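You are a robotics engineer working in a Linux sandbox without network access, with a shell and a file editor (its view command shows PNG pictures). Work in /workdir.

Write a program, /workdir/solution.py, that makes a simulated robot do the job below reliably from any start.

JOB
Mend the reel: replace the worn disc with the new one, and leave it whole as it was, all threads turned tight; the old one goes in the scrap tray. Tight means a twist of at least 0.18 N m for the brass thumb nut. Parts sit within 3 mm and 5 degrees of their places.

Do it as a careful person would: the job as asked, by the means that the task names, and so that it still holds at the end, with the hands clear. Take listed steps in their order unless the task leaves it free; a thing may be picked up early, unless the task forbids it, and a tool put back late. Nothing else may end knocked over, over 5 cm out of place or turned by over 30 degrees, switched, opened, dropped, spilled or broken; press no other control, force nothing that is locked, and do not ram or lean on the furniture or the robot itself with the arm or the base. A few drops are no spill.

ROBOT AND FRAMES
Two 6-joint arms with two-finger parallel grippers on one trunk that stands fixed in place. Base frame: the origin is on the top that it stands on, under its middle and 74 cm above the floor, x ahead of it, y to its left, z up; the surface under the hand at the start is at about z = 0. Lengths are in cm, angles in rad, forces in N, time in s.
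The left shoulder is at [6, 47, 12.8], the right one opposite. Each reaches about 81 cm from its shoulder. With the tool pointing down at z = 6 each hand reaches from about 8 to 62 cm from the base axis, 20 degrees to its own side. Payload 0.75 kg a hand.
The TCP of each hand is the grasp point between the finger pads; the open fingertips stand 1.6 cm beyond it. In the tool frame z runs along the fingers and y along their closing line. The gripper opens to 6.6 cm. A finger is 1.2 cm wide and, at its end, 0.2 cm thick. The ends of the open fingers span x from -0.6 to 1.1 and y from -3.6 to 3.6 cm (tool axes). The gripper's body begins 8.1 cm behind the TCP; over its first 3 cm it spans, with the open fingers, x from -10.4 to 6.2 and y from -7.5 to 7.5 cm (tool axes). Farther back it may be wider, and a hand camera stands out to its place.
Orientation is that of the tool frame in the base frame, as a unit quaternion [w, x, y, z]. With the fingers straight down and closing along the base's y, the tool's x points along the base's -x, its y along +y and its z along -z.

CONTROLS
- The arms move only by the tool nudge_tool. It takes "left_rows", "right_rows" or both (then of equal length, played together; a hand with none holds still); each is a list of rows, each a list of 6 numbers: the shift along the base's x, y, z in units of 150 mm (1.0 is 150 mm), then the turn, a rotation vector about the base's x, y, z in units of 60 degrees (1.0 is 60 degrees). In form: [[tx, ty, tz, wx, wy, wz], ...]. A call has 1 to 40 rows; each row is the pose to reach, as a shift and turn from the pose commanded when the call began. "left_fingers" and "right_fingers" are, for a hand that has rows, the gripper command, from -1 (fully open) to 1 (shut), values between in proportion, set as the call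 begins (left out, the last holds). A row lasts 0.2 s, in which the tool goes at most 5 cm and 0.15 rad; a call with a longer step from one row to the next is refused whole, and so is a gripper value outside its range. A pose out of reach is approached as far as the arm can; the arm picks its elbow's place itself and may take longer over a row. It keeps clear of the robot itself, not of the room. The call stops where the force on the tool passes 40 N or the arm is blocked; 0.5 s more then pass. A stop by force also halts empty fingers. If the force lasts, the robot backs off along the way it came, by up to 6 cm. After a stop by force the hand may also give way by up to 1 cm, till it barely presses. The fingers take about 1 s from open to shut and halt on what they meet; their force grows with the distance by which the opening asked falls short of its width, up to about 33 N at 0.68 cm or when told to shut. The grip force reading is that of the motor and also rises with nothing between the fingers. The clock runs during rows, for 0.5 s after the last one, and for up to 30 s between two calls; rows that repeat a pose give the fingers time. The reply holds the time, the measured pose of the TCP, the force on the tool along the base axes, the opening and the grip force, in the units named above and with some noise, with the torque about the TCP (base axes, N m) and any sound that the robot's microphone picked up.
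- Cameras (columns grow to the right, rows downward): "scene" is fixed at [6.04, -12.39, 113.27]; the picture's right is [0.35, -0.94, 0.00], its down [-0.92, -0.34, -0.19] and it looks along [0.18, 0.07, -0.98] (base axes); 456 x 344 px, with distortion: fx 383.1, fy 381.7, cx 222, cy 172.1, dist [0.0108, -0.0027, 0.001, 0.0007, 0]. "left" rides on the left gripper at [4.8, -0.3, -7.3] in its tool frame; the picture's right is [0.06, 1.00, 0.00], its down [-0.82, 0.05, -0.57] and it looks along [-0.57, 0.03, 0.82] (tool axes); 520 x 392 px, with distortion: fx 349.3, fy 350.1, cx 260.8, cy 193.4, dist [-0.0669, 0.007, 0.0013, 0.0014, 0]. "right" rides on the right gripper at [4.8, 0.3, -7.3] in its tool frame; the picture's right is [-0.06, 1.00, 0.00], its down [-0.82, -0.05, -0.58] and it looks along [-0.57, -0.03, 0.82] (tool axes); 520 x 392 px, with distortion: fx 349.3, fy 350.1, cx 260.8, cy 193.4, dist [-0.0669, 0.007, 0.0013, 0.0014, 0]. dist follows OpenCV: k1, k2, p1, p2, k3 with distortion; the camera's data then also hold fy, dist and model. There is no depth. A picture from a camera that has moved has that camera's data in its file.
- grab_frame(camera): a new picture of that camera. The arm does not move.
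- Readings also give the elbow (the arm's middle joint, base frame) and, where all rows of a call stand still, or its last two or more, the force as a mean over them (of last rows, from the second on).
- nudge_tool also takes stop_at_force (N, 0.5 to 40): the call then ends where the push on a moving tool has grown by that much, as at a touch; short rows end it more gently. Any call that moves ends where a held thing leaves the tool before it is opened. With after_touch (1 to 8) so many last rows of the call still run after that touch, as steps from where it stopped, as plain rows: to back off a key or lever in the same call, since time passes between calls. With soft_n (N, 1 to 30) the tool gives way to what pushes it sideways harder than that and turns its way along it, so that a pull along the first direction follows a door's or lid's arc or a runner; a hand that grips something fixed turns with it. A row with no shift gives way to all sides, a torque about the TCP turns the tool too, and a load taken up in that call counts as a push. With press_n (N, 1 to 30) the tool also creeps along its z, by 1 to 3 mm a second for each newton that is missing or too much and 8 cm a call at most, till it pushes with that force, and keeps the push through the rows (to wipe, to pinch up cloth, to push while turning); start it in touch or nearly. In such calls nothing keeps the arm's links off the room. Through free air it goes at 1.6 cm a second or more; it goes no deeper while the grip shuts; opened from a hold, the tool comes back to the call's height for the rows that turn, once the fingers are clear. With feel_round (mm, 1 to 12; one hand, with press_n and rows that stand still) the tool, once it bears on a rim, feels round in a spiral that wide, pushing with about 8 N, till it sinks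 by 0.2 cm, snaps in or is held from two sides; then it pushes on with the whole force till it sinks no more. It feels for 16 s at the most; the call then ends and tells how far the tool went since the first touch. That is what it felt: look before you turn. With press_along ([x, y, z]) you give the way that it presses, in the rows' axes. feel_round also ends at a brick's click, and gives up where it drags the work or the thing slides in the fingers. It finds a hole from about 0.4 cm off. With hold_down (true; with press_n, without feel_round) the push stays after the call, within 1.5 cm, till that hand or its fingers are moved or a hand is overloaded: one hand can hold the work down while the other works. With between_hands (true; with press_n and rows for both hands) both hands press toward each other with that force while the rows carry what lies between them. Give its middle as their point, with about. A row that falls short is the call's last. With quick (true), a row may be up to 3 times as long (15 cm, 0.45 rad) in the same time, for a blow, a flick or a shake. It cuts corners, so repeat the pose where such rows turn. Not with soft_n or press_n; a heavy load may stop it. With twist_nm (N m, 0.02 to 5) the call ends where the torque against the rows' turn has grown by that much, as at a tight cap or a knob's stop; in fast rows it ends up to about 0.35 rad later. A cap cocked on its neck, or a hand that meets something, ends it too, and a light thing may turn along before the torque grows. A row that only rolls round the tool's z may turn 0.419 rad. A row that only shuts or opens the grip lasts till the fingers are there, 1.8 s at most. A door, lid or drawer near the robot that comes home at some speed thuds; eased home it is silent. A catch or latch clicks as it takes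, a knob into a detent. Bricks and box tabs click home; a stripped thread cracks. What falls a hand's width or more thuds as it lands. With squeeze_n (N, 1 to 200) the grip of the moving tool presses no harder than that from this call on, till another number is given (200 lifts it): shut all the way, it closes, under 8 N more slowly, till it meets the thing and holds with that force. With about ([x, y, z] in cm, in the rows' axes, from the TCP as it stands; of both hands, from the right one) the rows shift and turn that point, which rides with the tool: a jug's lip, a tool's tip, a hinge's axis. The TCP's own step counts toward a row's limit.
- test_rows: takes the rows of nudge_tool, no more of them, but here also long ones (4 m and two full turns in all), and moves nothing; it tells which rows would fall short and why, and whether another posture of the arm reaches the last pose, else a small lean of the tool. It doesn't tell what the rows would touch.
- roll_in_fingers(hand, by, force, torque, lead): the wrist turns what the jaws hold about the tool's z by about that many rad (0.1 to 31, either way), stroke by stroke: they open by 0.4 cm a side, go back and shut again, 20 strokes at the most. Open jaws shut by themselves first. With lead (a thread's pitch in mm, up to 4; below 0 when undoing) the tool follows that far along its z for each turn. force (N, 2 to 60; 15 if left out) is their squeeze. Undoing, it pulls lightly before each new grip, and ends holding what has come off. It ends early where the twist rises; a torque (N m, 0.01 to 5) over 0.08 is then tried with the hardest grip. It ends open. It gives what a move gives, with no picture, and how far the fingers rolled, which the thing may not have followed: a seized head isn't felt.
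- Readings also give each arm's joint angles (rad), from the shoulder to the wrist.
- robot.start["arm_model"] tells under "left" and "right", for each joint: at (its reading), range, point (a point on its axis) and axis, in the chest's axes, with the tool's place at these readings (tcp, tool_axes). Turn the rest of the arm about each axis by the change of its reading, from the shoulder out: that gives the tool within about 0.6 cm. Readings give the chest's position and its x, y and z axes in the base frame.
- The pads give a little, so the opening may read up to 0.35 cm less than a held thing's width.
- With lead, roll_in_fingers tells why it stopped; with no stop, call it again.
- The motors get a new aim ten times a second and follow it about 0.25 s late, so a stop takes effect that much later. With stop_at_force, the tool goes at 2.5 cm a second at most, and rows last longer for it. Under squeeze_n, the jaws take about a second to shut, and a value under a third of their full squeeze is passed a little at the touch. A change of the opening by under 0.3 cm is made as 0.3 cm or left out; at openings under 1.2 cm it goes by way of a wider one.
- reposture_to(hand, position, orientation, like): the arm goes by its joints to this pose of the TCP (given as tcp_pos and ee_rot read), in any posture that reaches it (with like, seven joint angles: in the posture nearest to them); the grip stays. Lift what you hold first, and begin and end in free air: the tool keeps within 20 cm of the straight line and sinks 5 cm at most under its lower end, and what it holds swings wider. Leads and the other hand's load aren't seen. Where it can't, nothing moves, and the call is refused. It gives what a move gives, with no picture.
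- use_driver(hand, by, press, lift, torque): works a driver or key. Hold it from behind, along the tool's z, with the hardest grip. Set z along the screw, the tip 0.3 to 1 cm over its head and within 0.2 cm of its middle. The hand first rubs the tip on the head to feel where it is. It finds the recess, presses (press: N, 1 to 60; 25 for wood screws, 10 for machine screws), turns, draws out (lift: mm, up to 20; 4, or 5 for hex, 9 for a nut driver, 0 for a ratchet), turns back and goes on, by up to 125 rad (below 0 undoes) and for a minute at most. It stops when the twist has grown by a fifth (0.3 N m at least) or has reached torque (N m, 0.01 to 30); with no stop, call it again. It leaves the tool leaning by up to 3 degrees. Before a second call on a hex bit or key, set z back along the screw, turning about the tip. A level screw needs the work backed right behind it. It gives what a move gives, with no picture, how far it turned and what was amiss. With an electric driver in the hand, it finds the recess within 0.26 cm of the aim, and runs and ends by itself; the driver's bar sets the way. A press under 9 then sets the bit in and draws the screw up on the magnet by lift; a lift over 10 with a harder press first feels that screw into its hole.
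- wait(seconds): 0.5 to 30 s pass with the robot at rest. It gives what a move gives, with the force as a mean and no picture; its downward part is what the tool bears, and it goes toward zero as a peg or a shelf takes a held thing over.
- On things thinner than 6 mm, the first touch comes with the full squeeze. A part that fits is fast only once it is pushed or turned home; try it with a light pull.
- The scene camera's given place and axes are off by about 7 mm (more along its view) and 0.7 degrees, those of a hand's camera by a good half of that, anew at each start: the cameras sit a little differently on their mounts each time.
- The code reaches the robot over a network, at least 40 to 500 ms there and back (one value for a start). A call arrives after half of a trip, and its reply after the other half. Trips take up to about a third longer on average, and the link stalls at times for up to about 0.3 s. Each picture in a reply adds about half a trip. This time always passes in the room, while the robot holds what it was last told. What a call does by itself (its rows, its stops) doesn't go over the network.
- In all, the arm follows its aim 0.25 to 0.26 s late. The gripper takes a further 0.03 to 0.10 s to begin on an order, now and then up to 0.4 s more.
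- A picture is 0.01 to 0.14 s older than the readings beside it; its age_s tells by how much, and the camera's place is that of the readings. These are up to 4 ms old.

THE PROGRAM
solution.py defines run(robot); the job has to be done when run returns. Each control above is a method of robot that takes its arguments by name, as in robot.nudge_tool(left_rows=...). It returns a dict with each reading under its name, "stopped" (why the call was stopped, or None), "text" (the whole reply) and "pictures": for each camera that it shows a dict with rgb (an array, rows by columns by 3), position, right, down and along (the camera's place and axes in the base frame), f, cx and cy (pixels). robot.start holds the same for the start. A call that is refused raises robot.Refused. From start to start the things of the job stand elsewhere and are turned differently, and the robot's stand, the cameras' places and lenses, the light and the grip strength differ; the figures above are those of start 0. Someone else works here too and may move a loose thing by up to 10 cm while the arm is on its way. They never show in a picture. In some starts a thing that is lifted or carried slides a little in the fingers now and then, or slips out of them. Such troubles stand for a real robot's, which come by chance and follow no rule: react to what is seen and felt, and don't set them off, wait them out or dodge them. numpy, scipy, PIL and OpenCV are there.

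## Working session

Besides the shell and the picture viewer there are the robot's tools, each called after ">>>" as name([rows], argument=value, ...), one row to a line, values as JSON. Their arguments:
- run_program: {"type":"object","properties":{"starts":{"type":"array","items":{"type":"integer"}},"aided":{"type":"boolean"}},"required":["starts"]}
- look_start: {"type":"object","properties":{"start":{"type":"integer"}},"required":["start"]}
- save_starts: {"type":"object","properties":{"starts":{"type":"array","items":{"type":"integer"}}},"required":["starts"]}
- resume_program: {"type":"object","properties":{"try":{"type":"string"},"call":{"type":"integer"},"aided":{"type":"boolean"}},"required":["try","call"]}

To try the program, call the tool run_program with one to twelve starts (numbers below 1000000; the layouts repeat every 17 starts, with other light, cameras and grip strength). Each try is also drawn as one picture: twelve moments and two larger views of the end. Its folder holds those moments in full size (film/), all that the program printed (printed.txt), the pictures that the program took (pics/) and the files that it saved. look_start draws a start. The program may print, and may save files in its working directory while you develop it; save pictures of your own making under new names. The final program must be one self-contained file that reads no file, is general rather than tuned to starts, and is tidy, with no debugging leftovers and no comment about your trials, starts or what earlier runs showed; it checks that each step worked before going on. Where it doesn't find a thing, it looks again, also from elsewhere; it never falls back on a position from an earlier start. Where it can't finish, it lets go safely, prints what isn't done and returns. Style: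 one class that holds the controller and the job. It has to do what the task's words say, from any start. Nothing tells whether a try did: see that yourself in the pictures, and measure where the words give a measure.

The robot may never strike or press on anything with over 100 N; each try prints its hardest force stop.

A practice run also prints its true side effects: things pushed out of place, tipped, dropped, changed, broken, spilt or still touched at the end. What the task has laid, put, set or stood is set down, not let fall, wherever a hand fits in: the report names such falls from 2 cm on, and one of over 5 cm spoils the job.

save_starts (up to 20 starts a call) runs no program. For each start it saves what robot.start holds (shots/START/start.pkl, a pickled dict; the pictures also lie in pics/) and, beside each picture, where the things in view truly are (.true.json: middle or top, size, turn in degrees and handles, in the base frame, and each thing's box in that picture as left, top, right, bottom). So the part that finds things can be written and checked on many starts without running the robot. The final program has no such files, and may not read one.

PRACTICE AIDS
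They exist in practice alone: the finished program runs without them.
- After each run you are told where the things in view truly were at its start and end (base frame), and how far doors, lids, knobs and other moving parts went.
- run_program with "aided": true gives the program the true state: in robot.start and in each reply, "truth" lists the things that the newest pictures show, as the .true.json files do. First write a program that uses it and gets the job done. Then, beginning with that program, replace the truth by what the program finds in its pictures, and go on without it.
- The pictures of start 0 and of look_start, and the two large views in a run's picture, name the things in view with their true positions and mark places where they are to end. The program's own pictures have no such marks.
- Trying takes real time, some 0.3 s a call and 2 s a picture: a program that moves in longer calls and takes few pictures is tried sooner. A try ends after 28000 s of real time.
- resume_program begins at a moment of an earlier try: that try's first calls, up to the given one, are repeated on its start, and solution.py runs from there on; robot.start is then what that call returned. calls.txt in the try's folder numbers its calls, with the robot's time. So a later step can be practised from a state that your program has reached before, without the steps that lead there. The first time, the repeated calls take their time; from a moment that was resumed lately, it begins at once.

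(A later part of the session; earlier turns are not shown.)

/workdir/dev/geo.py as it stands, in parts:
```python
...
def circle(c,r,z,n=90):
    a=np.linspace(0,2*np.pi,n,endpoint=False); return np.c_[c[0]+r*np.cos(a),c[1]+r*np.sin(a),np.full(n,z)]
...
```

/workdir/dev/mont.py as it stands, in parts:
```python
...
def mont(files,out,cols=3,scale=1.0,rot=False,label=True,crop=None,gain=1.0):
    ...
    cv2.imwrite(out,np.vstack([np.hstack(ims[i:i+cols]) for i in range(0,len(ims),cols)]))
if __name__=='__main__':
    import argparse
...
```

View /workdir/viz/a.png

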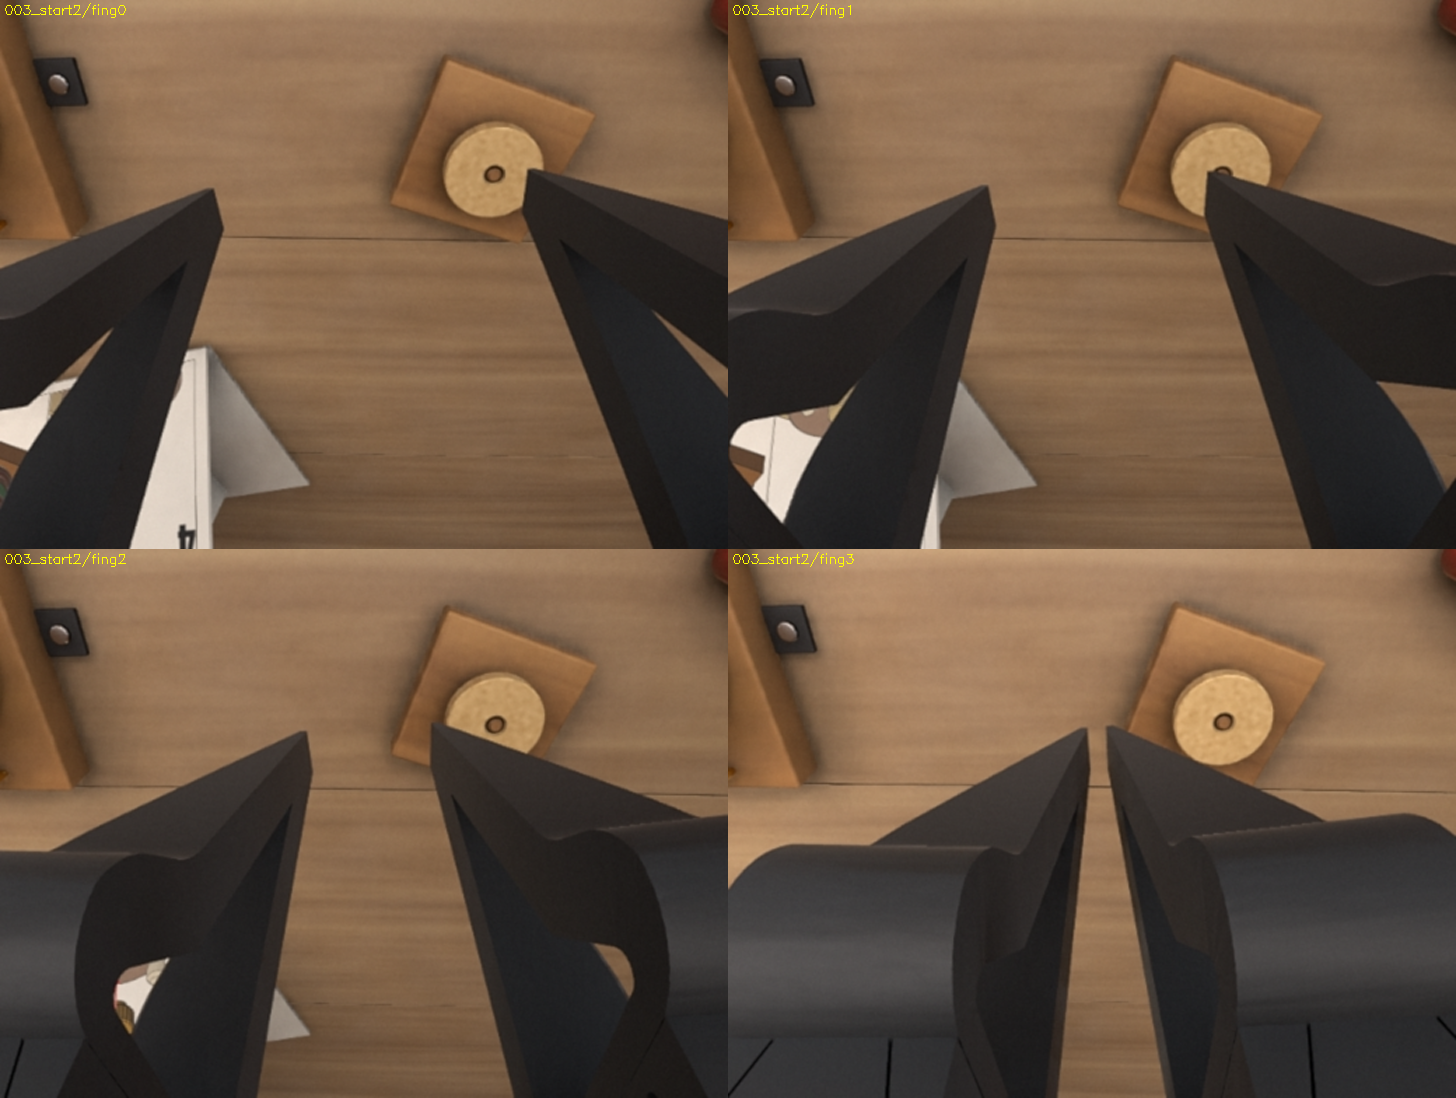

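```bash
cd /workdir; cat > dev/vis.py <<'EOF'
import numpy as np, cv2, pickle, glob, json
from types import SimpleNamespace as NS
from scipy.spatial.transform import Rotation as Rot
from scipy.optimize import least_squares
np.set_printoptions(precision=2, suppress=True, linewidth=170)
def load(f): return pickle.load(open(f,'rb'))
def frame(R=None,t=(0,0,0)):
    T=np.eye(4); T[:3,3]=t
    if R is not None: T[:3,:3]=R
    return T
def twist(x): return frame(Rot.from_rotvec(x[3:6]).as_matrix(),x[:3])
def untwist(T): return np.r_[T[:3,3],Rot.from_matrix(T[:3,:3]).as_rotvec()]
inv=np.linalg.inv
def app(T,P): return P@T[:3,:3].T+T[:3,3]
def deg(x): return np.r_[x[:3],np.degrees(x[3:])]
def view(pic,d=None,h='right'):
    R=np.array([pic['right'],pic['down'],pic['along']],float).T
    u,_,v=np.linalg.svd(R)
    rgb=pic['rgb'].astype(np.float32)
    V=NS(pic=pic,rgb=pic['rgb'],cam=frame(u@v,pic['position']),img=cv2.GaussianBlur(np.log(rgb+25),(0,0),0.8))
    if d is not None:
        q=d[h+'_ee_rot']; V.tool=frame(Rot.from_quat([*q[1:],q[0]]).as_matrix(),d[h+'_tcp_pos']); V.width=d[h+'_width']; V.d=d
    return V
def proj(V,q):
    pic=V.pic; x,y=q[...,0]/q[...,2],q[...,1]/q[...,2]
    k1,k2,p1,p2,k3=pic['dist']; r2=x*x+y*y; g=1+k1*r2+k2*r2*r2+k3*r2**3
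    return np.stack([pic['f']*(x*g+2*p1*x*y+p2*(r2+2*x*x))+pic['cx'],pic['fy']*(y*g+p1*(r2+2*y*y)+2*p2*x*y)+pic['cy']],-1)
def sample(img,uv):
    uv=uv.astype(np.float32); return cv2.remap(img,uv[...,0],uv[...,1],cv2.INTER_CUBIC,borderMode=cv2.BORDER_REPLICATE)
def edges(V,uv,n,L,thr=0.012):
    s=np.arange(-L-1,L+1.01,0.5); t=np.c_[-n[:,1],n[:,0]]
    pr=sum(sample(V.img,uv[:,None]+s[None,:,None]*n[:,None]+k*t[:,None]) for k in(-1.2,0,1.2))/3
    g=pr[:,2:]-pr[:,:-2]; m=g.mean(-1,keepdims=True); g=np.sqrt(m[...,0]**2+3*((g-m)**2).sum(-1)); s=s[1:-1]
    a,b,c=g[:,:-2],g[:,1:-1],g[:,2:]
    pk=(b>a)&(b>=c)&(b>thr)
    off=s[1:-1]+0.25*(a-c)/np.minimum(a-2*b+c,-1e-9)*pk
    return off,b*pk
def drawpts(im,uv,s=1,col=(0,255,0),r=0):
    for u,v in uv:
        if abs(u)<1e4 and abs(v)<1e4: cv2.circle(im,(int(round((u+.5)*s-.5)),int(round((v+.5)*s-.5))),r,col,-1)
EOF
cat > dev/fingfit.py <<'EOF'
import sys; sys.path.insert(0,'dev')
from vis import *; from mont import mont
starts=[0,1,2,9]
Vs=[[view(load(f)['pic'],load(f)) for f in sorted(glob.glob(f'runs/003_start{s}/fing?.pkl'))] for s in starts]
for vs in Vs:
    for V in vs: print(V.width,(inv(V.tool)@V.cam)[:3,3],np.degrees(Rot.from_matrix((inv(V.tool)@V.cam)[:3,:3]).as_rotvec()))
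def segs(g,w):
    tx,tz,ox,oy,ix,th,gap=g; out=[]
    for sg in(-1,1):
        y=w/2+gap
        out+=[((tx,sg*(y+th),tz),(tx+ox*3,sg*(y+th+oy*3),tz-3),14,.12,1),((tx,sg*y,tz),(-tx,sg*y,tz),6,.2,.8),((-tx,sg*y,tz),(-tx-ix*6,sg*y,tz-6),24,.05,1)]
    P=[];D=[]
    for a,b,n,s0,s1 in out:
        a,b=np.array(a),np.array(b); s=np.linspace(s0,s1,n)[:,None]; P.append(a+s*(b-a)); D.append(np.tile((b-a)/np.linalg.norm(b-a),(n,1)))
    return np.vstack(P),np.vstack(D)
g=np.array([.6,1.6,.3,.4,.3,.15,0.]); X=np.zeros((len(starts),6))
M0=[frame(np.array([[-.06,.998,0],[-.817,-.049,-.575],[-.574,-.035,.818]]).T,[4.75,.3,-7.3])]*4
u,_,v=np.linalg.svd(M0[0][:3,:3]); M0[0][:3,:3]=u@v
X[0,:3]=[0,-.25,0]
for L in(25,25,15,10,6,3,2):
    obs=[]
    for i,vs in enumerate(Vs):
        for V in vs[:3]:
            P,D=segs(g,V.width); T=inv(twist(X[i])@M0[i]); uv=proj(V,app(T,P)); t=proj(V,app(T,P+.01*D))-uv; t/=np.linalg.norm(t,axis=1)[:,None]; n=np.c_[-t[:,1],t[:,0]]
            off,st=edges(V,uv,n,L); k=st.argmax(1); o=off[np.arange(len(k)),k]
            ok=(st.max(1)>.1)&(uv[:,0]>5)&(uv[:,0]<515)&(uv[:,1]<387)
            obs.append((i,V,ok,uv+o[:,None]*n,n))
    def res(x):
        g=x[:7];X=x[7:].reshape(-1,6); r=[]
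        for i,V,ok,q,n in obs:
            r.append(((proj(V,app(inv(twist(X[i])@M0[i]),segs(g,V.width)[0]))-q)*n).sum(1)[ok])
        r.append((X/[.25,.25,.25,.005,.005,.005]).ravel()*.5); r.append([(g[1]-1.6)*100,(g[0]-.6)*10,g[6]*5])
        return np.concatenate(r)
    x=least_squares(res,np.r_[g,X.ravel()],loss='cauchy',f_scale=L/4); g=x.x[:7];X=x.x[7:].reshape(-1,6)
    print(L,g.round(4).tolist(),np.median(abs(x.fun)))
for x in X: print(deg(x))
ims=[]
for i,V,ok,q,n in obs:
    im=V.rgb[:,:,::-1].copy(); drawpts(im,proj(V,app(inv(twist(X[i])@M0[i]),segs(g,V.width)[0])),r=1); ims.append(im)
mont(ims[:6],'viz/a.png')
EOF
python3 dev/fingfit.py
```

```text
6.6 [ 4.71  0.37 -7.33] [-26.8  -28.53  90.15]
4.6 [ 4.7   0.38 -7.31] [-26.84 -28.52  90.09]
2.6 [ 4.7   0.37 -7.33] [-26.88 -28.54  90.09]
0.4 [ 4.68  0.38 -7.34] [-26.73 -28.54  90.09]
6.61 [ 4.84  0.18 -7.3 ] [-26.9  -28.55  90.23]
4.58 [ 4.84  0.16 -7.29] [-26.89 -28.5   90.23]
2.59 [ 4.84  0.14 -7.31] [-26.9  -28.45  90.23]
0.38 [ 4.86  0.19 -7.29] [-26.96 -28.49  90.21]
6.6 [ 4.68  0.34 -7.31] [-26.8  -28.6   90.27]
4.6 [ 4.66  0.37 -7.3 ] [-26.86 -28.6   90.28]
2.6 [ 4.66  0.35 -7.31] [-26.91 -28.63  90.26]
0.4 [ 4.68  0.37 -7.31] [-26.82 -28.53  90.24]
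6.59 [ 4.73  0.2  -7.3 ] [-26.78 -28.47  90.2 ]
4.59 [ 4.74  0.19 -7.29] [-26.83 -28.39  90.16]
2.59 [ 4.71  0.19 -7.32] [-26.82 -28.36  90.19]
0.41 [ 4.73  0.18 -7.31] [-26.82 -28.4   90.17]
25 [0.5631, 1.6012, 0.201, 0.4456, 0.0983, -0.368, 0.2438] 0.9476677432675549
25 [0.5925, 1.6012, 0.2634, 0.2921, 0.1182, -0.1642, 0.22] 0.7968300426878085
15 [0.6006, 1.601, 0.2491, 0.3245, 0.1213, -0.1968, 0.2225] 0.6930289296918977
10 [0.6052, 1.6008, 0.2374, 0.3538, 0.1229, -0.2202, 0.2181] 0.6560711748454618
6 [0.6144, 1.6006, 0.2241, 0.3849, 0.121, -0.2436, 0.2073] 0.6122004250406183
3 [0.6269, 1.6003, 0.2062, 0.4303, 0.1199, -0.2415, 0.1836] 0.3345140805517547
2 [0.6117, 1.6002, 0.1987, 0.4492, 0.1189, -0.1983, 0.1555] 0.27144964668060634
[-0.02 -0.3  -0.17  0.45  0.05  0.14]
[ 0.39  0.26 -0.52 -0.01 -0.35  0.26]
[ 0.21 -0.08 -0.99  0.32 -0.05  0.51]
[-0.43 -0.32 -0.33  0.45  0.14  0.14]
```

View /workdir/viz/a.png

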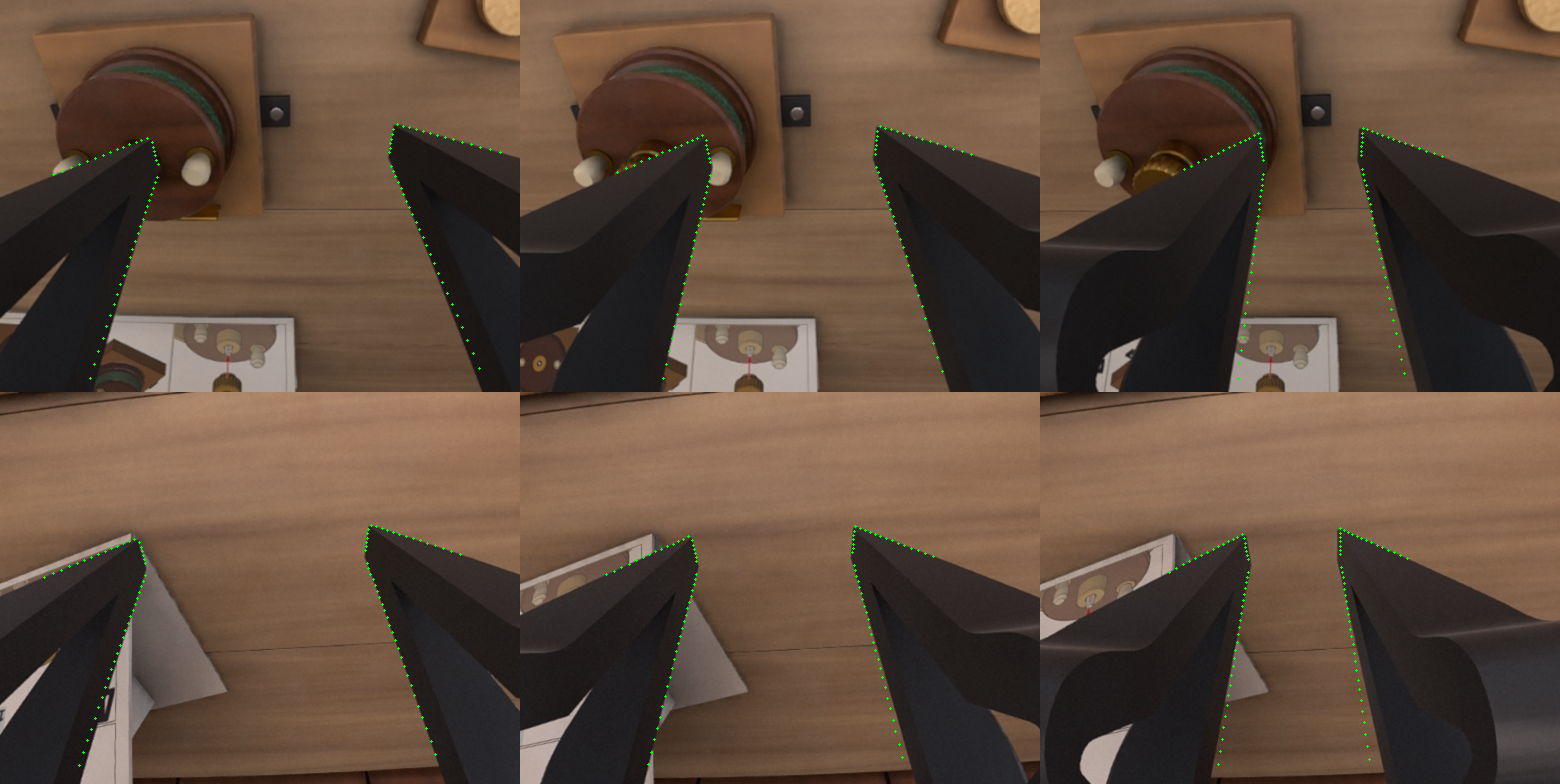

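```bash
cd /workdir; python3 - <<'EOF'
import re
s=open('dev/fingfit.py').read()
s=s.replace("tx,tz,ox,oy,ix,th,gap=g","tx,tz,ox,oy,ix,th,gap,iy=g").replace("(-tx-ix*6,sg*y,tz-6)","(-tx-ix*6,sg*(y+iy*6),tz-6)")
s=s.replace("g=np.array([.6,1.6,.3,.4,.3,.15,0.])","g=np.array([.6,1.6,.25,.4,.2,.15,0.,.03])").replace("x[:7]","x[:8]").replace("x[7:]","x[8:]")
s=s.replace("""for vs in Vs:
    for V in vs: print(V.width,(inv(V.tool)@V.cam)[:3,3],np.degrees(Rot.from_matrix((inv(V.tool)@V.cam)[:3,:3]).as_rotvec()))
""","").replace("for V in vs[:3]","for V in vs[:4]").replace("(25,25,15,10,6,3,2)","(25,25,15,10,6,3,3,2,2)")
s=s.replace("ok=(st.max(1)>.1)","ok=(st.max(1)>.1)&(V.width>1 or L<5)")
s=s.replace("mont(ims[:6],'viz/a.png')","mont(ims[8:12],'viz/a.png',cols=2,scale=1.3)")
open('dev/fingfit.py','w').write(s)
EOF
python3 dev/fingfit.py
```

```text
25 [0.492, 1.6, 0.2255, 0.381, 0.3575, 0.2364, 0.0038, 0.0965] 0.35129528589388914
25 [0.4856, 1.6001, 0.2317, 0.3701, 0.3683, 0.2114, -0.0056, 0.1034] 0.18319241910819845
15 [0.4921, 1.6, 0.2118, 0.4159, 0.367, 0.1835, -0.0049, 0.1031] 0.1266768219951766
10 [0.4927, 1.6, 0.2029, 0.4345, 0.3658, 0.1855, -0.0039, 0.1028] 0.11288579726854164
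6 [0.4978, 1.6, 0.1962, 0.4498, 0.3644, 0.1646, -0.0023, 0.1023] 0.10761982484857972
3 [0.4995, 1.6, 0.1951, 0.453, 0.3633, 0.1534, -0.0026, 0.1018] 0.1264699494856738
3 [0.4994, 1.6, 0.1953, 0.4525, 0.3632, 0.1539, -0.0025, 0.1018] 0.12270450757278484
2 [0.4987, 1.6, 0.1961, 0.4511, 0.3627, 0.1594, -0.0024, 0.1018] 0.1249501073729876
2 [0.4986, 1.6, 0.1959, 0.4514, 0.3629, 0.1592, -0.0025, 0.1018] 0.12294707557081362
[-0.22 -0.3   0.26  0.53 -0.13  0.24]
[ 0.17  0.25 -0.04  0.08 -0.27  0.18]
[-0.01 -0.1  -0.51  0.05  0.13  0.3 ]
[-0.63 -0.32  0.12  0.55  0.09  0.15]
```

View /workdir/viz/a.png

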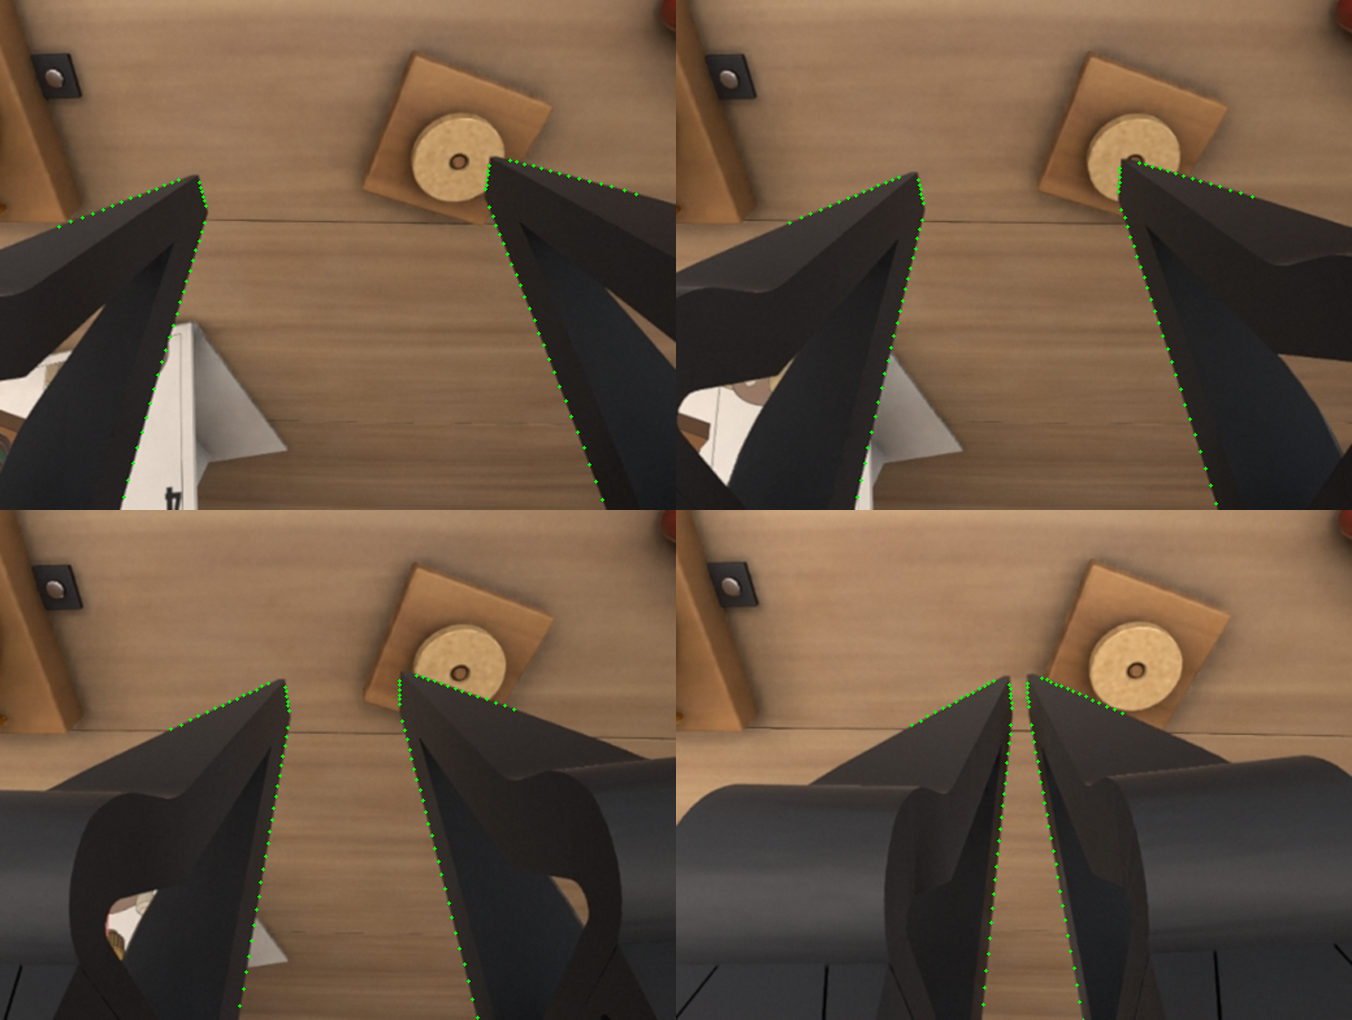

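```bash
cd /workdir; cat >> dev/vis.py <<'EOF'

# solids: ('c', x, y, r, z0, z1, flags) ; ('b', x0, x1, y0, y1, z0, z1, flags)
# flags: t far top rim, n near top rim, b near bottom rim, s sides, h hole (no occluder)
def outline(solids,eye,step=0.4,ref=None):
    P=[];D=[];I=[]
    ref=ref or solids
    for i,(s,s0) in enumerate(zip(solids,ref)):
        f=s[-1]; k=len(P)
        if s[0]=='c':
            _,x,y,r,z0,z1,_=s; r0=s0[3]
            e=eye[:2]-s0[1:3]; az=np.arctan2(e[1],e[0]); half=np.arccos(min(1,r0/max(np.hypot(*e),1e-6)))
            n=int(np.clip(2*np.pi*r0/step,20,90)); a=(np.arange(n)+.5)/n*2*np.pi-np.pi; near=abs(a)<half; a=a+az
            for flag,m,z in(('t',~near,z1),('n',near,z1),('b',near,z0)):
                if flag in f:
                    P.append(np.c_[x+r*np.cos(a[m]),y+r*np.sin(a[m]),np.full(m.sum(),z)]); D.append(np.c_[-np.sin(a[m]),np.cos(a[m]),np.zeros(m.sum())])
            if 's' in f and half>0.6:
                n=max(2,int((s0[5]-s0[4])/step*1.5)); z=z0+(z1-z0)*(np.arange(n)+.5)/n
                for b in(az-half,az+half):
                    P.append(np.c_[np.full(n,x+r*np.cos(b)),np.full(n,y+r*np.sin(b)),z]); D.append(np.tile([0,0,1.],(n,1)))
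        else:
            lo,hi=np.array(s[1:7:2]),np.array(s[2:7:2]); lo0,hi0=np.array(s0[1:7:2]),np.array(s0[2:7:2])
            seen=np.array([eye<lo0,eye>hi0])
            for ax in range(3):
                a,b=[j for j in range(3) if j!=ax]
                for sa in(0,1):
                    for sb in(0,1):
                        va,vb=seen[sa,a],seen[sb,b]
                        flag='s' if ax==2 else 'b' if sb==0 else 'n' if va else 't'
                        if not(va or vb) or flag not in f or (ax==2 and va and vb): continue
                        n=max(2,int((hi0[ax]-lo0[ax])/step)); p=np.zeros((n,3))
                        p[:,ax]=lo[ax]+(hi[ax]-lo[ax])*(np.arange(n)+1)/(n+1); p[:,a]=(lo,hi)[sa][a]; p[:,b]=(lo,hi)[sb][b]
                        P.append(p); D.append(np.tile(np.eye(3)[ax],(n,1)))
        I+=[np.full(len(p),i) for p in P[k:]]
    return np.vstack(P),np.vstack(D),np.concatenate(I)
def hidden(solids,eye,P,I,m=0.08):
    hid=np.zeros(len(P),bool); d=eye-P; d=np.where(abs(d)<1e-6,1e-6,d)
    for i,s in enumerate(solids):
        if 'h' in s[-1]: continue
        if s[0]=='c':
            _,x,y,r,z0,z1,_=s
            t0,t1=np.sort([(z0+.05-P[:,2])/d[:,2],(z1-.05-P[:,2])/d[:,2]],0); t0=np.maximum(t0,0); t1=np.minimum(t1,1)
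            o=P[:,:2]-[x,y]; t=np.clip(-(o*d[:,:2]).sum(1)/(d[:,:2]**2).sum(1),t0,t1)
            h=(t1>t0)&(np.linalg.norm(o+t[:,None]*d[:,:2],axis=1)<r+m)
        else:
            a=(np.array(s[1:7:2])-[m,m,-.05]-P)/d; b=(np.array(s[2:7:2])+[m,m,-.05]-P)/d
            h=np.maximum(np.minimum(a,b).max(1),0)<np.minimum(np.maximum(a,b).min(1),1)
        hid|=h&(I!=i)
    return hid
def finger_pts(w):
    P=[];D=[]
    for sg in(-1,1):
        y=w/2
        for a,b,n,s0,s1 in[((.5,sg*(y+.16),1.6),(1.088,sg*(y+1.514),-1.4),14,.12,1),((.5,sg*y,1.6),(-.5,sg*y,1.6),6,.2,.8),((-.5,sg*y,1.6),(-2.68,sg*(y+.611),-4.4),24,.05,1)]:
            a,b=np.array(a),np.array(b); s=np.linspace(s0,s1,n)[:,None]; P.append(a+s*(b-a)); D.append(np.tile((b-a)/np.linalg.norm(b-a),(n,1)))
    return np.vstack(P),np.vstack(D)
def normals(V,T,P,D):
    uv=proj(V,app(T,P)); t=proj(V,app(T,P+.01*D))-uv; t/=np.linalg.norm(t,axis=1)[:,None]+1e-12
    return uv,np.c_[-t[:,1],t[:,0]]
def finger_mask(V,mount):
    m=np.zeros(V.rgb.shape[:2],np.uint8); y=V.width/2
    for sg in(-1,1):
        p=proj(V,app(inv(mount),np.array([(1.09,sg*(y+1.51),-1.4),(.5,sg*(y+.16),1.6),(.5,sg*y,1.6),(-.5,sg*y,1.6),(-2.68,sg*(y+.61),-4.4)])))
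        a=p[1]+(p[0]-p[1])*(1.7 if y<1.9 else 6); b=p[3]+(p[4]-p[3])*2
        poly=np.vstack([[a[0]+sg*600,a[1]-20],a,p[1:4],b,[b[0]+sg*900,b[1]]])
        cv2.fillPoly(m,[poly.round().astype(np.int32)],1)
    return cv2.dilate(m,np.ones((9,9),np.uint8))>0
def free(V,uv):
    h,w=V.rgb.shape[:2]; u,v=uv[...,0].round().astype(int),uv[...,1].round().astype(int)
    ok=(u>2)&(u<w-3)&(v>2)&(v<h-3)
    return ok&~V.mask[np.clip(v,0,h-1),np.clip(u,0,w-1)]
def fit_mount(Vs):
    M0=inv(Vs[0].tool)@Vs[0].cam; x=np.zeros(6)
    for L in(30,20,10,5,3,2):
        obs=[]
        for V in Vs:
            P,D=finger_pts(V.width); uv,n=normals(V,inv(twist(x)@M0),P,D)
            off,st=edges(V,uv,n,L); k=st.argmax(1); o=off[np.arange(len(k)),k]
            ok=(st.max(1)>.06)&(uv[:,0]>5)&(uv[:,0]<515)&(uv[:,1]<387)
            obs.append((V,P[ok],(uv+o[:,None]*n)[ok],n[ok]))
        f=lambda x:np.concatenate([((proj(V,app(inv(twist(x)@M0),P))-q)*n).sum(1) for V,P,q,n in obs]+[x/[.3,.3,.3,.005,.005,.005]*.5])
        r=least_squares(f,x,loss='cauchy',f_scale=L/4); x=r.x
    return twist(x)@M0,np.median(abs(r.fun))
def pick(off,st,s):
    w=np.minimum(st,.15)**.7*np.exp(-.5*(off/s)**2); k=w.argmax(1); i=np.arange(len(k))
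    return off[i,k],st[i,k]
def fit(V,solids,T0,sig=(2,2,2,.06,.06,.06),Ls=(10,6,4,2.5,2)):
    x=np.zeros(6)
    for L in Ls:
        T=T0@twist(x); eye=inv(T)[:3,3]
        P,D,I=outline(solids,eye); uv,n=normals(V,T,P,D); ok=~hidden(solids,eye,P,I)&free(V,uv); P,uv,n,I=P[ok],uv[ok],n[ok],I[ok]
        o,st=pick(*edges(V,uv,n,L),L*.6); q=uv+o[:,None]*n; w0=np.minimum(st/.05,1)
        for it in range(4):
            r=((proj(V,app(T0@twist(x),P))-q)*n).sum(1)
            J=np.stack([(((proj(V,app(T0@twist(x+e),P))-q)*n).sum(1)-r)/1e-4 for e in np.eye(6)*1e-4],1)
            w=w0/(1+(r/(L/4))**2)/(L/2)**2
            H=J.T@(J*w[:,None])+np.diag(1/np.square(sig)); x=x-np.linalg.solve(H,J.T@(w*r)+x/np.square(sig))
    return NS(T=T0@twist(x),good=np.mean((abs(r)<1)&(st>0)),P=P,I=I,r=r,st=st,q=q,uv=uv,n=n,H=H)
def search(V,solids,T0,span=2.5,step=.2):
    eye=inv(T0)[:3,3]; P,D,I=outline(solids,eye,.7); uv,n=normals(V,T0,P,D); ok=~hidden(solids,eye,P,I); P,n=P[ok],n[ok]
    im=cv2.GaussianBlur(V.img,(0,0),1.2); gx=cv2.Sobel(im,cv2.CV_32F,1,0)/4; gy=cv2.Sobel(im,cv2.CV_32F,0,1)/4
    def mix(a,b): ma,mb=a.mean(-1),b.mean(-1); return ma*mb+3*((a*b).sum(-1)-3*ma*mb)
    J=np.dstack([mix(gx,gx),mix(gx,gy),mix(gy,gy)]); J/=(J[...,0]+J[...,2]+.03**2)[...,None]; J[V.mask]=0
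    g=np.arange(-span,span+.01,step); G=np.stack(np.meshgrid(g,g,[0.]),-1).reshape(-1,3)
    uv=proj(V,app(T0,G[:,None]+P[None])).astype(np.float32); j=cv2.remap(J,uv[...,0],uv[...,1],cv2.INTER_LINEAR)
    sc=((j[...,0]-j[...,2])*(n[:,0]**2-n[:,1]**2)+4*j[...,1]*n[:,0]*n[:,1]).mean(1)
    k=sc.argmax(); return T0@frame(None,G[k]),sc[k]
EOF
cat > dev/reelfit.py <<'EOF'
import sys; sys.path.insert(0,'dev')
from vis import *; from mont import mont
C={0:(28,-17),1:(8,-22),2:(23,-32),9:(13,-27)}
G=dict(x0=-6.7,x1=8.25,w=7,h=2.2,by=9.5,bx=1.1,bz=.2,sy=8.3,sr=.45,sz=.35,pr=5.6,pz0=2.3,pz1=2.85,fr=5.2,fz0=6.15,fz1=6.45,hr=1.3,hz=7.9,nr=1.47,nz0=8.7,nz1=9.8,holer=.43,kr=3.9,krad=.68,kz=8.3,kz0=7.8)
def model(g):
    g=NS(**g)
    S=[('b',g.x0,g.x1,-g.w,g.w,0,g.h,'tnbs'),('b',-g.bx,g.bx,g.w,g.by,0,g.bz,'tb'),('b',-g.bx,g.bx,-g.by,-g.w,0,g.bz,'tb'),
       ('c',0,0,g.pr,g.pz0,g.pz1,'tb'),('c',0,0,5.2,3.6,4.1,''),('c',0,0,4.8,4.1,6.1,''),('c',0,0,g.fr,g.fz0,g.fz1,'tb'),('c',0,0,g.hr,6.6,g.hz,'bs'),('c',0,0,g.nr,g.nz0,g.nz1,'tnbs'),('c',0,0,g.holer,9,9.8,'tnh'),
       ('b',5.2,7.3,-3.7,3.7,2.2,4,'')]
    for s in(-1,1): S+=[('c',0,s*g.kr,g.krad,g.kz0,g.kz,'ts'),('c',0,s*g.kr,.8,6.6,7.8,''),('c',0,s*g.sy,g.sr,.2,g.sz,'tb')]
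    return S
if __name__=='__main__':
    data=[]
    for s in C:
        F=[view(load(f)['pic'],load(f)) for f in sorted(glob.glob(f'runs/003_start{s}/fing?.pkl'))]
        M,e=fit_mount(F[:3]); print(s,deg(untwist(M@inv(inv(F[0].tool)@F[0].cam))),e)
        for f in sorted(glob.glob(f'runs/003_start{s}/cal??.pkl')):
            d=load(f); V=view(d['pic'],d); V.mask=finger_mask(V,M); V.M=M; V.s=s; V.name=f
            T0=inv(V.tool@M)@frame(None,[*C[s],0]); T1,sc=search(V,model(G),T0); r=fit(V,model(G),T1); V.T=r.T; V.r=r; data.append(V)
    print(np.array([V.r.good for V in data]))
    keys=[k for k in G if k not in('fr','nz1','kz0','bz')]
    for outer in range(5):
        A=np.diag(np.full(len(keys),1/.3**2)); b=np.zeros(len(keys)); S=model(G)
        for V in data:
            r=fit(V,S,V.T,Ls=(3,2)); V.T=r.T; V.r=r; eye=inv(V.T)[:3,3]
            P,D,I=outline(S,eye); uv,n=normals(V,V.T,P,D); ok=~hidden(S,eye,P,I)&free(V,uv); uv,n=uv[ok],n[ok]
            L=5 if outer<2 else 3
            o,st=pick(*edges(V,uv,n,L),L*.6); w=np.minimum(st/.05,1)/(1+(o/(L/3))**2)
            Jp=np.stack([((proj(V,app(V.T@twist(e),P[ok]))-uv)*n).sum(1)/1e-4 for e in np.eye(6)*1e-4],1)
            Jg=np.stack([((proj(V,app(V.T,outline(model({**G,k:G[k]+1e-3}),eye,ref=S)[0][ok]))-uv)*n).sum(1)/1e-3 for k in keys],1)
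            Hpp=Jp.T@(Jp*w[:,None]); Hpg=Jp.T@(Jg*w[:,None]); K=np.linalg.solve(Hpp,Hpg)
            A+=Jg.T@(Jg*w[:,None])-Hpg.T@K; b+=Jg.T@(w*o)-K.T@(Jp.T@(w*o))
        dx=np.linalg.solve(A,b)
        for k,v in zip(keys,dx): G[k]=round(float(G[k]+v),3)
        print(G,np.mean([V.r.good for V in data]))
    pickle.dump([(V.s,V.name,V.T,V.M,V.tool,V.cam,V.d,V.r.good,V.r.H) for V in data],open('viz/cal.pkl','wb'))
    ims=[]
    for V in [data[i] for i in(1,10,12,15,24+1,48+17)]:
        im=V.rgb[:,:,::-1].copy(); uv=proj(V,app(V.T,V.r.P)); g=(abs(V.r.r)<1)&(V.r.st>0); drawpts(im,uv[g],r=1); drawpts(im,uv[~g],col=(0,0,255),r=1); ims.append(im)
    mont(ims,'viz/a.png')
EOF
time python3 dev/reelfit.py
```

```text
0 [-0.19 -0.37  0.28  0.48 -0.16  0.29] 0.10165364986214533
1 [ 0.09  0.37 -0.04  0.12 -0.23  0.2 ] 0.16886738792784275
2 [ 0.07 -0.13 -0.5   0.02  0.15  0.25] 0.08861991604325846
9 [-0.62 -0.23  0.1   0.55  0.03  0.19] 0.08887090580060215
[0.78 0.66 0.69 0.7  0.69 0.74 0.72 0.76 0.7  0.62 0.69 0.8  0.72 0.7  0.66 0.71 0.7  0.65 0.7  0.69 0.66 0.68 0.72 0.86 0.77 0.73 0.76 0.75 0.76 0.75 0.82 0.73 0.68
 0.74 0.83 0.77 0.71 0.8  0.73 0.75 0.7  0.74 0.73 0.77 0.73 0.73 0.81 0.73 0.74 0.73 0.69 0.71 0.73 0.78 0.7  0.69 0.7  0.87 0.72 0.75 0.7  0.75 0.73 0.77 0.73 0.73
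 0.73 0.72 0.7  0.81 0.73 0.72 0.73 0.73 0.8  0.74 0.77 0.78 0.66 0.7  0.82 0.77 0.71 0.67 0.72 0.78 0.69 0.72 0.71 0.72 0.7  0.76]
{'x0': -6.722, 'x1': 8.237, 'w': 7.009, 'h': 2.27, 'by': 9.255, 'bx': 1.161, 'bz': 0.2, 'sy': 8.297, 'sr': 0.418, 'sz': 0.574, 'pr': 5.602, 'pz0': 2.462, 'pz1': 3.192, 'fr': 5.2, 'fz0': 6.127, 'fz1': 6.424, 'hr': 1.333, 'hz': 7.9, 'nr': 1.479, 'nz0': 8.712, 'nz1': 9.8, 'holer': 0.42, 'kr': 3.911, 'krad': 0.752, 'kz': 8.324, 'kz0': 7.8} 0.7333948011313988
{'x0': -6.715, 'x1': 8.244, 'w': 7.008, 'h': 2.298, 'by': 9.252, 'bx': 1.204, 'bz': 0.2, 'sy': 8.291, 'sr': 0.401, 'sz': 0.66, 'pr': 5.597, 'pz0': 2.505, 'pz1': 3.267, 'fr': 5.2, 'fz0': 6.15, 'fz1': 6.407, 'hr': 1.348, 'hz': 7.9, 'nr': 1.487, 'nz0': 8.734, 'nz1': 9.8, 'holer': 0.418, 'kr': 3.895, 'krad': 0.767, 'kz': 8.353, 'kz0': 7.8} 0.8804942926200671
{'x0': -6.715, 'x1': 8.253, 'w': 7.01, 'h': 2.294, 'by': 9.252, 'bx': 1.207, 'bz': 0.2, 'sy': 8.291, 'sr': 0.394, 'sz': 0.676, 'pr': 5.597, 'pz0': 2.513, 'pz1': 3.266, 'fr': 5.2, 'fz0': 6.149, 'fz1': 6.392, 'hr': 1.355, 'hz': 7.9, 'nr': 1.497, 'nz0': 8.766, 'nz1': 9.8, 'holer': 0.418, 'kr': 3.895, 'krad': 0.767, 'kz': 8.352, 'kz0': 7.8} 0.9110875553910067
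{'x0': -6.714, 'x1': 8.256, 'w': 7.01, 'h': 2.29, 'by': 9.251, 'bx': 1.207, 'bz': 0.2, 'sy': 8.29, 'sr': 0.391, 'sz': 0.68, 'pr': 5.596, 'pz0': 2.511, 'pz1': 3.268, 'fr': 5.2, 'fz0': 6.152, 'fz1': 6.382, 'hr': 1.357, 'hz': 7.9, 'nr': 1.503, 'nz0': 8.785, 'nz1': 9.8, 'holer': 0.418, 'kr': 3.894, 'krad': 0.767, 'kz': 8.351, 'kz0': 7.8} 0.9168830308603353
{'x0': -6.714, 'x1': 8.257, 'w': 7.01, 'h': 2.287, 'by': 9.249, 'bx': 1.207, 'bz': 0.2, 'sy': 8.29, 'sr': 0.39, 'sz': 0.681, 'pr': 5.596, 'pz0': 2.511, 'pz1': 3.266, 'fr': 5.2, 'fz0': 6.154, 'fz1': 6.377, 'hr': 1.358, 'hz': 7.9, 'nr': 1.506, 'nz0': 8.794, 'nz1': 9.8, 'holer': 0.418, 'kr': 3.893, 'krad': 0.767, 'kz': 8.349, 'kz0': 7.8} 0.9162064351240111
real	0m41.392s
user	0m38.873s
sys	0m1.695s
```

View /workdir/viz/a.png

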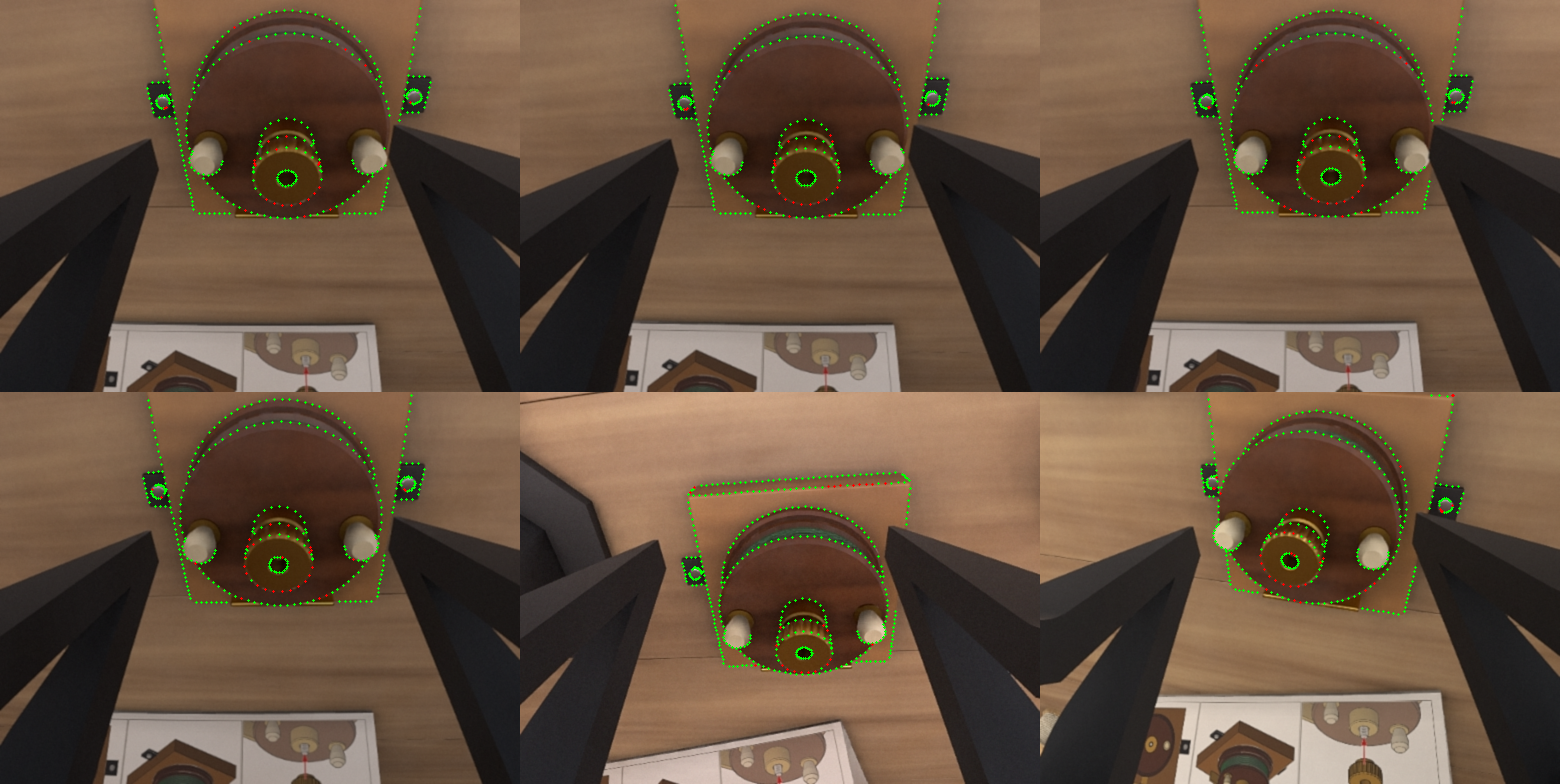

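```bash
cd /workdir; cat > dev/err.py <<'EOF'
import sys; sys.path.insert(0,'dev')
from vis import *
C={0:(28,-17),1:(8,-22),2:(23,-32),9:(13,-27)}
for s,name,T,M,tool,cam,d,good,H in load('viz/cal.pkl'):
    if s not in(0,1): continue
    true=frame(None,[*C[s],0])@inv(T)@inv(M)
    dp=true[:3,3]-tool[:3,3]; dr=np.degrees(Rot.from_matrix(true[:3,:3]@tool[:3,:3].T).as_rotvec())
    print(s,name[-6:-4],(tool[:3,3]-[*C[s],0]).round(1),'dp',dp,'dr',dr,'%.2f'%good,'F',d['right_wrist_force'])
EOF
python3 dev/err.py
```

```text
0 00 [-4.  -0.1 22. ] dp [ 0.24 -0.36 -0.15] dr [-2.6  -1.22  0.59] 0.96 F [2.8, 4.9, 1.6]
0 01 [-4.1  0.  15.8] dp [ 0.18 -0.41 -0.16] dr [-2.55 -1.02  0.95] 0.92 F [-0.3, 0.3, 1.3]
0 02 [-8.   0.  16.1] dp [ 0.26 -0.43 -0.09] dr [-2.36 -1.2   1.  ] 0.91 F [2.2, 4.6, 0.9]
0 03 [-4.   0.1 16. ] dp [ 0.21 -0.41 -0.14] dr [-2.55 -1.17  1.05] 0.91 F [-2.4, -3.4, -1.6]
0 04 [-4.   0.  16.1] dp [ 0.18 -0.45 -0.16] dr [-2.57 -1.05  1.02] 0.92 F [4.1, 5.3, 0.4]
0 05 [-4.1  5.2 16. ] dp [ 0.18 -0.39 -0.18] dr [-2.3  -1.36  1.  ] 0.91 F [-3.4, -5.1, -1.3]
0 06 [-4.1 -0.  16. ] dp [ 0.18 -0.46 -0.15] dr [-2.54 -1.08  0.92] 0.94 F [3.3, 6.6, -0.4]
0 07 [-3.9 -5.2 16.2] dp [ 0.18 -0.38 -0.11] dr [-2.84 -0.86  0.89] 0.93 F [2.1, 1.7, 1.0]
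0 08 [-3.9  0.1 16. ] dp [ 0.2  -0.41 -0.15] dr [-2.46 -1.18  0.99] 0.92 F [-2.6, -4.8, -2.7]
0 09 [-4.   0.2 13. ] dp [ 0.15 -0.47 -0.2 ] dr [-2.67 -1.03  1.3 ] 0.88 F [0.0, 0.7, 1.9]
0 10 [-4.2  0.1 16. ] dp [ 0.18 -0.42 -0.13] dr [-2.42 -1.24  0.99] 0.92 F [-0.8, 1.2, -2.9]
0 11 [ 0.1 -0.1 16. ] dp [-0.07 -0.42 -0.11] dr [-2.77 -0.79  1.27] 0.99 F [-3.7, -3.6, -1.1]
0 12 [-4.1 -0.1 16. ] dp [ 0.16 -0.43 -0.19] dr [-2.58 -1.18  0.96] 0.91 F [3.5, 4.4, 1.4]
0 13 [-3.2 -2.8 16.1] dp [ 0.21 -0.6  -0.12] dr [-2.85 -0.98  1.02] 0.90 F [-2.1, -1.3, 0.3]
0 14 [-0.6 -3.9 16. ] dp [ 0.35 -0.72 -0.1 ] dr [-3.09 -0.94  0.98] 0.86 F [-0.6, -1.4, -0.3]
0 15 [-4.   0.4 16. ] dp [ 0.17 -0.38 -0.15] dr [-2.44 -1.06  0.97] 0.91 F [1.8, 2.6, 1.0]
0 16 [-3.1  2.5 16. ] dp [ 0.2  -0.21 -0.18] dr [-2.47 -1.44  1.11] 0.89 F [-3.1, -4.5, -2.1]
0 17 [-0.6  4.1 16. ] dp [ 0.37 -0.05 -0.2 ] dr [-2.52 -1.51  0.93] 0.93 F [-1.6, 0.2, -0.2]
0 18 [-4.2  0.  16. ] dp [ 0.19 -0.43 -0.18] dr [-2.63 -1.2   0.98] 0.91 F [3.1, 4.3, 0.7]
0 19 [-3.9  1.9 16.1] dp [ 0.23 -0.37 -0.01] dr [-2.35 -1.48  0.83] 0.91 F [-2.3, -6.1, -1.3]
0 20 [-4.1 -0.  16. ] dp [ 0.17 -0.43 -0.16] dr [-2.54 -1.17  0.94] 0.90 F [2.9, 4.2, -0.1]
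0 21 [-4.1 -2.  16. ] dp [ 0.05 -0.42 -0.31] dr [-2.73 -0.81  1.28] 0.90 F [2.8, 4.1, 1.2]
0 22 [-3.9 -0.1 15.9] dp [ 0.21 -0.4  -0.14] dr [-2.52 -1.07  1.01] 0.92 F [-2.9, -3.5, -1.8]
1 00 [-4.1 -0.1 22.1] dp [-0.56 -0.63  0.39] dr [-0.72  3.69 -0.15] 0.96 F [0.5, 2.8, 1.4]
1 01 [-3.9 -0.1 15.9] dp [-0.63 -0.52  0.31] dr [-0.77  3.38 -0.85] 0.91 F [0.5, 0.4, 2.2]
1 02 [-8.  -0.  15.8] dp [-0.6  -0.65  0.45] dr [-0.97  3.37 -0.81] 0.94 F [1.3, -1.4, -2.9]
1 03 [-4.   0.1 16.2] dp [-0.62 -0.57  0.28] dr [-0.78  3.36 -0.83] 0.90 F [-1.3, 1.3, 3.0]
1 04 [-3.9  0.1 15.9] dp [-0.63 -0.57  0.3 ] dr [-0.71  3.46 -0.83] 0.89 F [-0.1, 3.2, 1.0]
1 05 [-4.   5.1 16. ] dp [-0.51 -0.56  0.32] dr [-0.59  3.4  -0.72] 0.91 F [-0.8, -4.0, -1.2]
1 06 [-4.  -0.1 16. ] dp [-0.62 -0.53  0.29] dr [-0.79  3.47 -0.84] 0.91 F [0.3, 5.4, 0.6]
1 07 [-4.1 -5.1 15.9] dp [-0.72 -0.53  0.29] dr [-0.99  3.5  -0.75] 0.92 F [0.0, 2.9, 1.9]
1 08 [-4.   0.1 16. ] dp [-0.64 -0.53  0.32] dr [-0.77  3.39 -0.81] 0.90 F [-0.6, -4.3, -1.7]
1 09 [-3.8  0.  13. ] dp [-0.66 -0.54  0.26] dr [-0.71  3.26 -1.16] 0.89 F [0.7, 0.2, 1.5]
1 10 [-4.  0. 16.] dp [-0.64 -0.53  0.32] dr [-0.71  3.45 -0.82] 0.88 F [-0.7, -0.1, -2.7]
1 11 [-0.1 -0.  16. ] dp [-0.53 -0.01  0.8 ] dr [ 1.06  3.41 -0.73] 0.97 F [-1.5, -3.1, -1.4]
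1 12 [-3.9  0.1 16. ] dp [-0.62 -0.55  0.3 ] dr [-0.74  3.38 -0.79] 0.91 F [0.0, 4.7, 2.2]
1 13 [-3.1 -2.6 16. ] dp [-0.64 -0.73  0.31] dr [-0.79  3.43 -0.84] 0.91 F [-0.3, 3.3, 0.9]
1 14 [-0.6 -4.1 16. ] dp [-0.54 -0.74  0.31] dr [-0.68  3.31 -0.73] 0.92 F [0.9, 3.6, 1.0]
1 15 [-4.   0.  15.8] dp [-0.64 -0.55  0.3 ] dr [-0.73  3.45 -0.78] 0.89 F [1.1, -1.7, -2.6]
1 16 [-3.   2.6 16.1] dp [-0.56 -0.36  0.27] dr [-0.42  3.27 -0.66] 0.93 F [-1.6, -3.9, -1.8]
1 17 [-0.7  4.  15.9] dp [-0.34 -0.18  0.24] dr [-0.23  3.06 -0.87] 0.93 F [-0.3, -2.1, -2.5]
1 18 [-4.  -0.2 16. ] dp [-0.62 -0.54  0.32] dr [-0.6   3.36 -0.77] 0.89 F [-0.4, 4.1, 0.5]
1 19 [-4.  2. 16.] dp [-0.68 -0.46  0.45] dr [-0.56  3.44 -0.78] 0.90 F [0.0, -4.9, -1.1]
1 20 [-4.1  0.  16. ] dp [-0.61 -0.56  0.32] dr [-0.74  3.38 -0.85] 0.91 F [0.3, 4.7, 1.4]
1 21 [-4. -2. 16.] dp [-0.62 -0.57  0.21] dr [-0.86  3.13 -0.77] 0.92 F [0.7, 2.2, 1.2]
1 22 [-4.   0.1 16. ] dp [-0.61 -0.53  0.33] dr [-0.71  3.39 -0.78] 0.90 F [-0.7, -4.4, -2.6]
```

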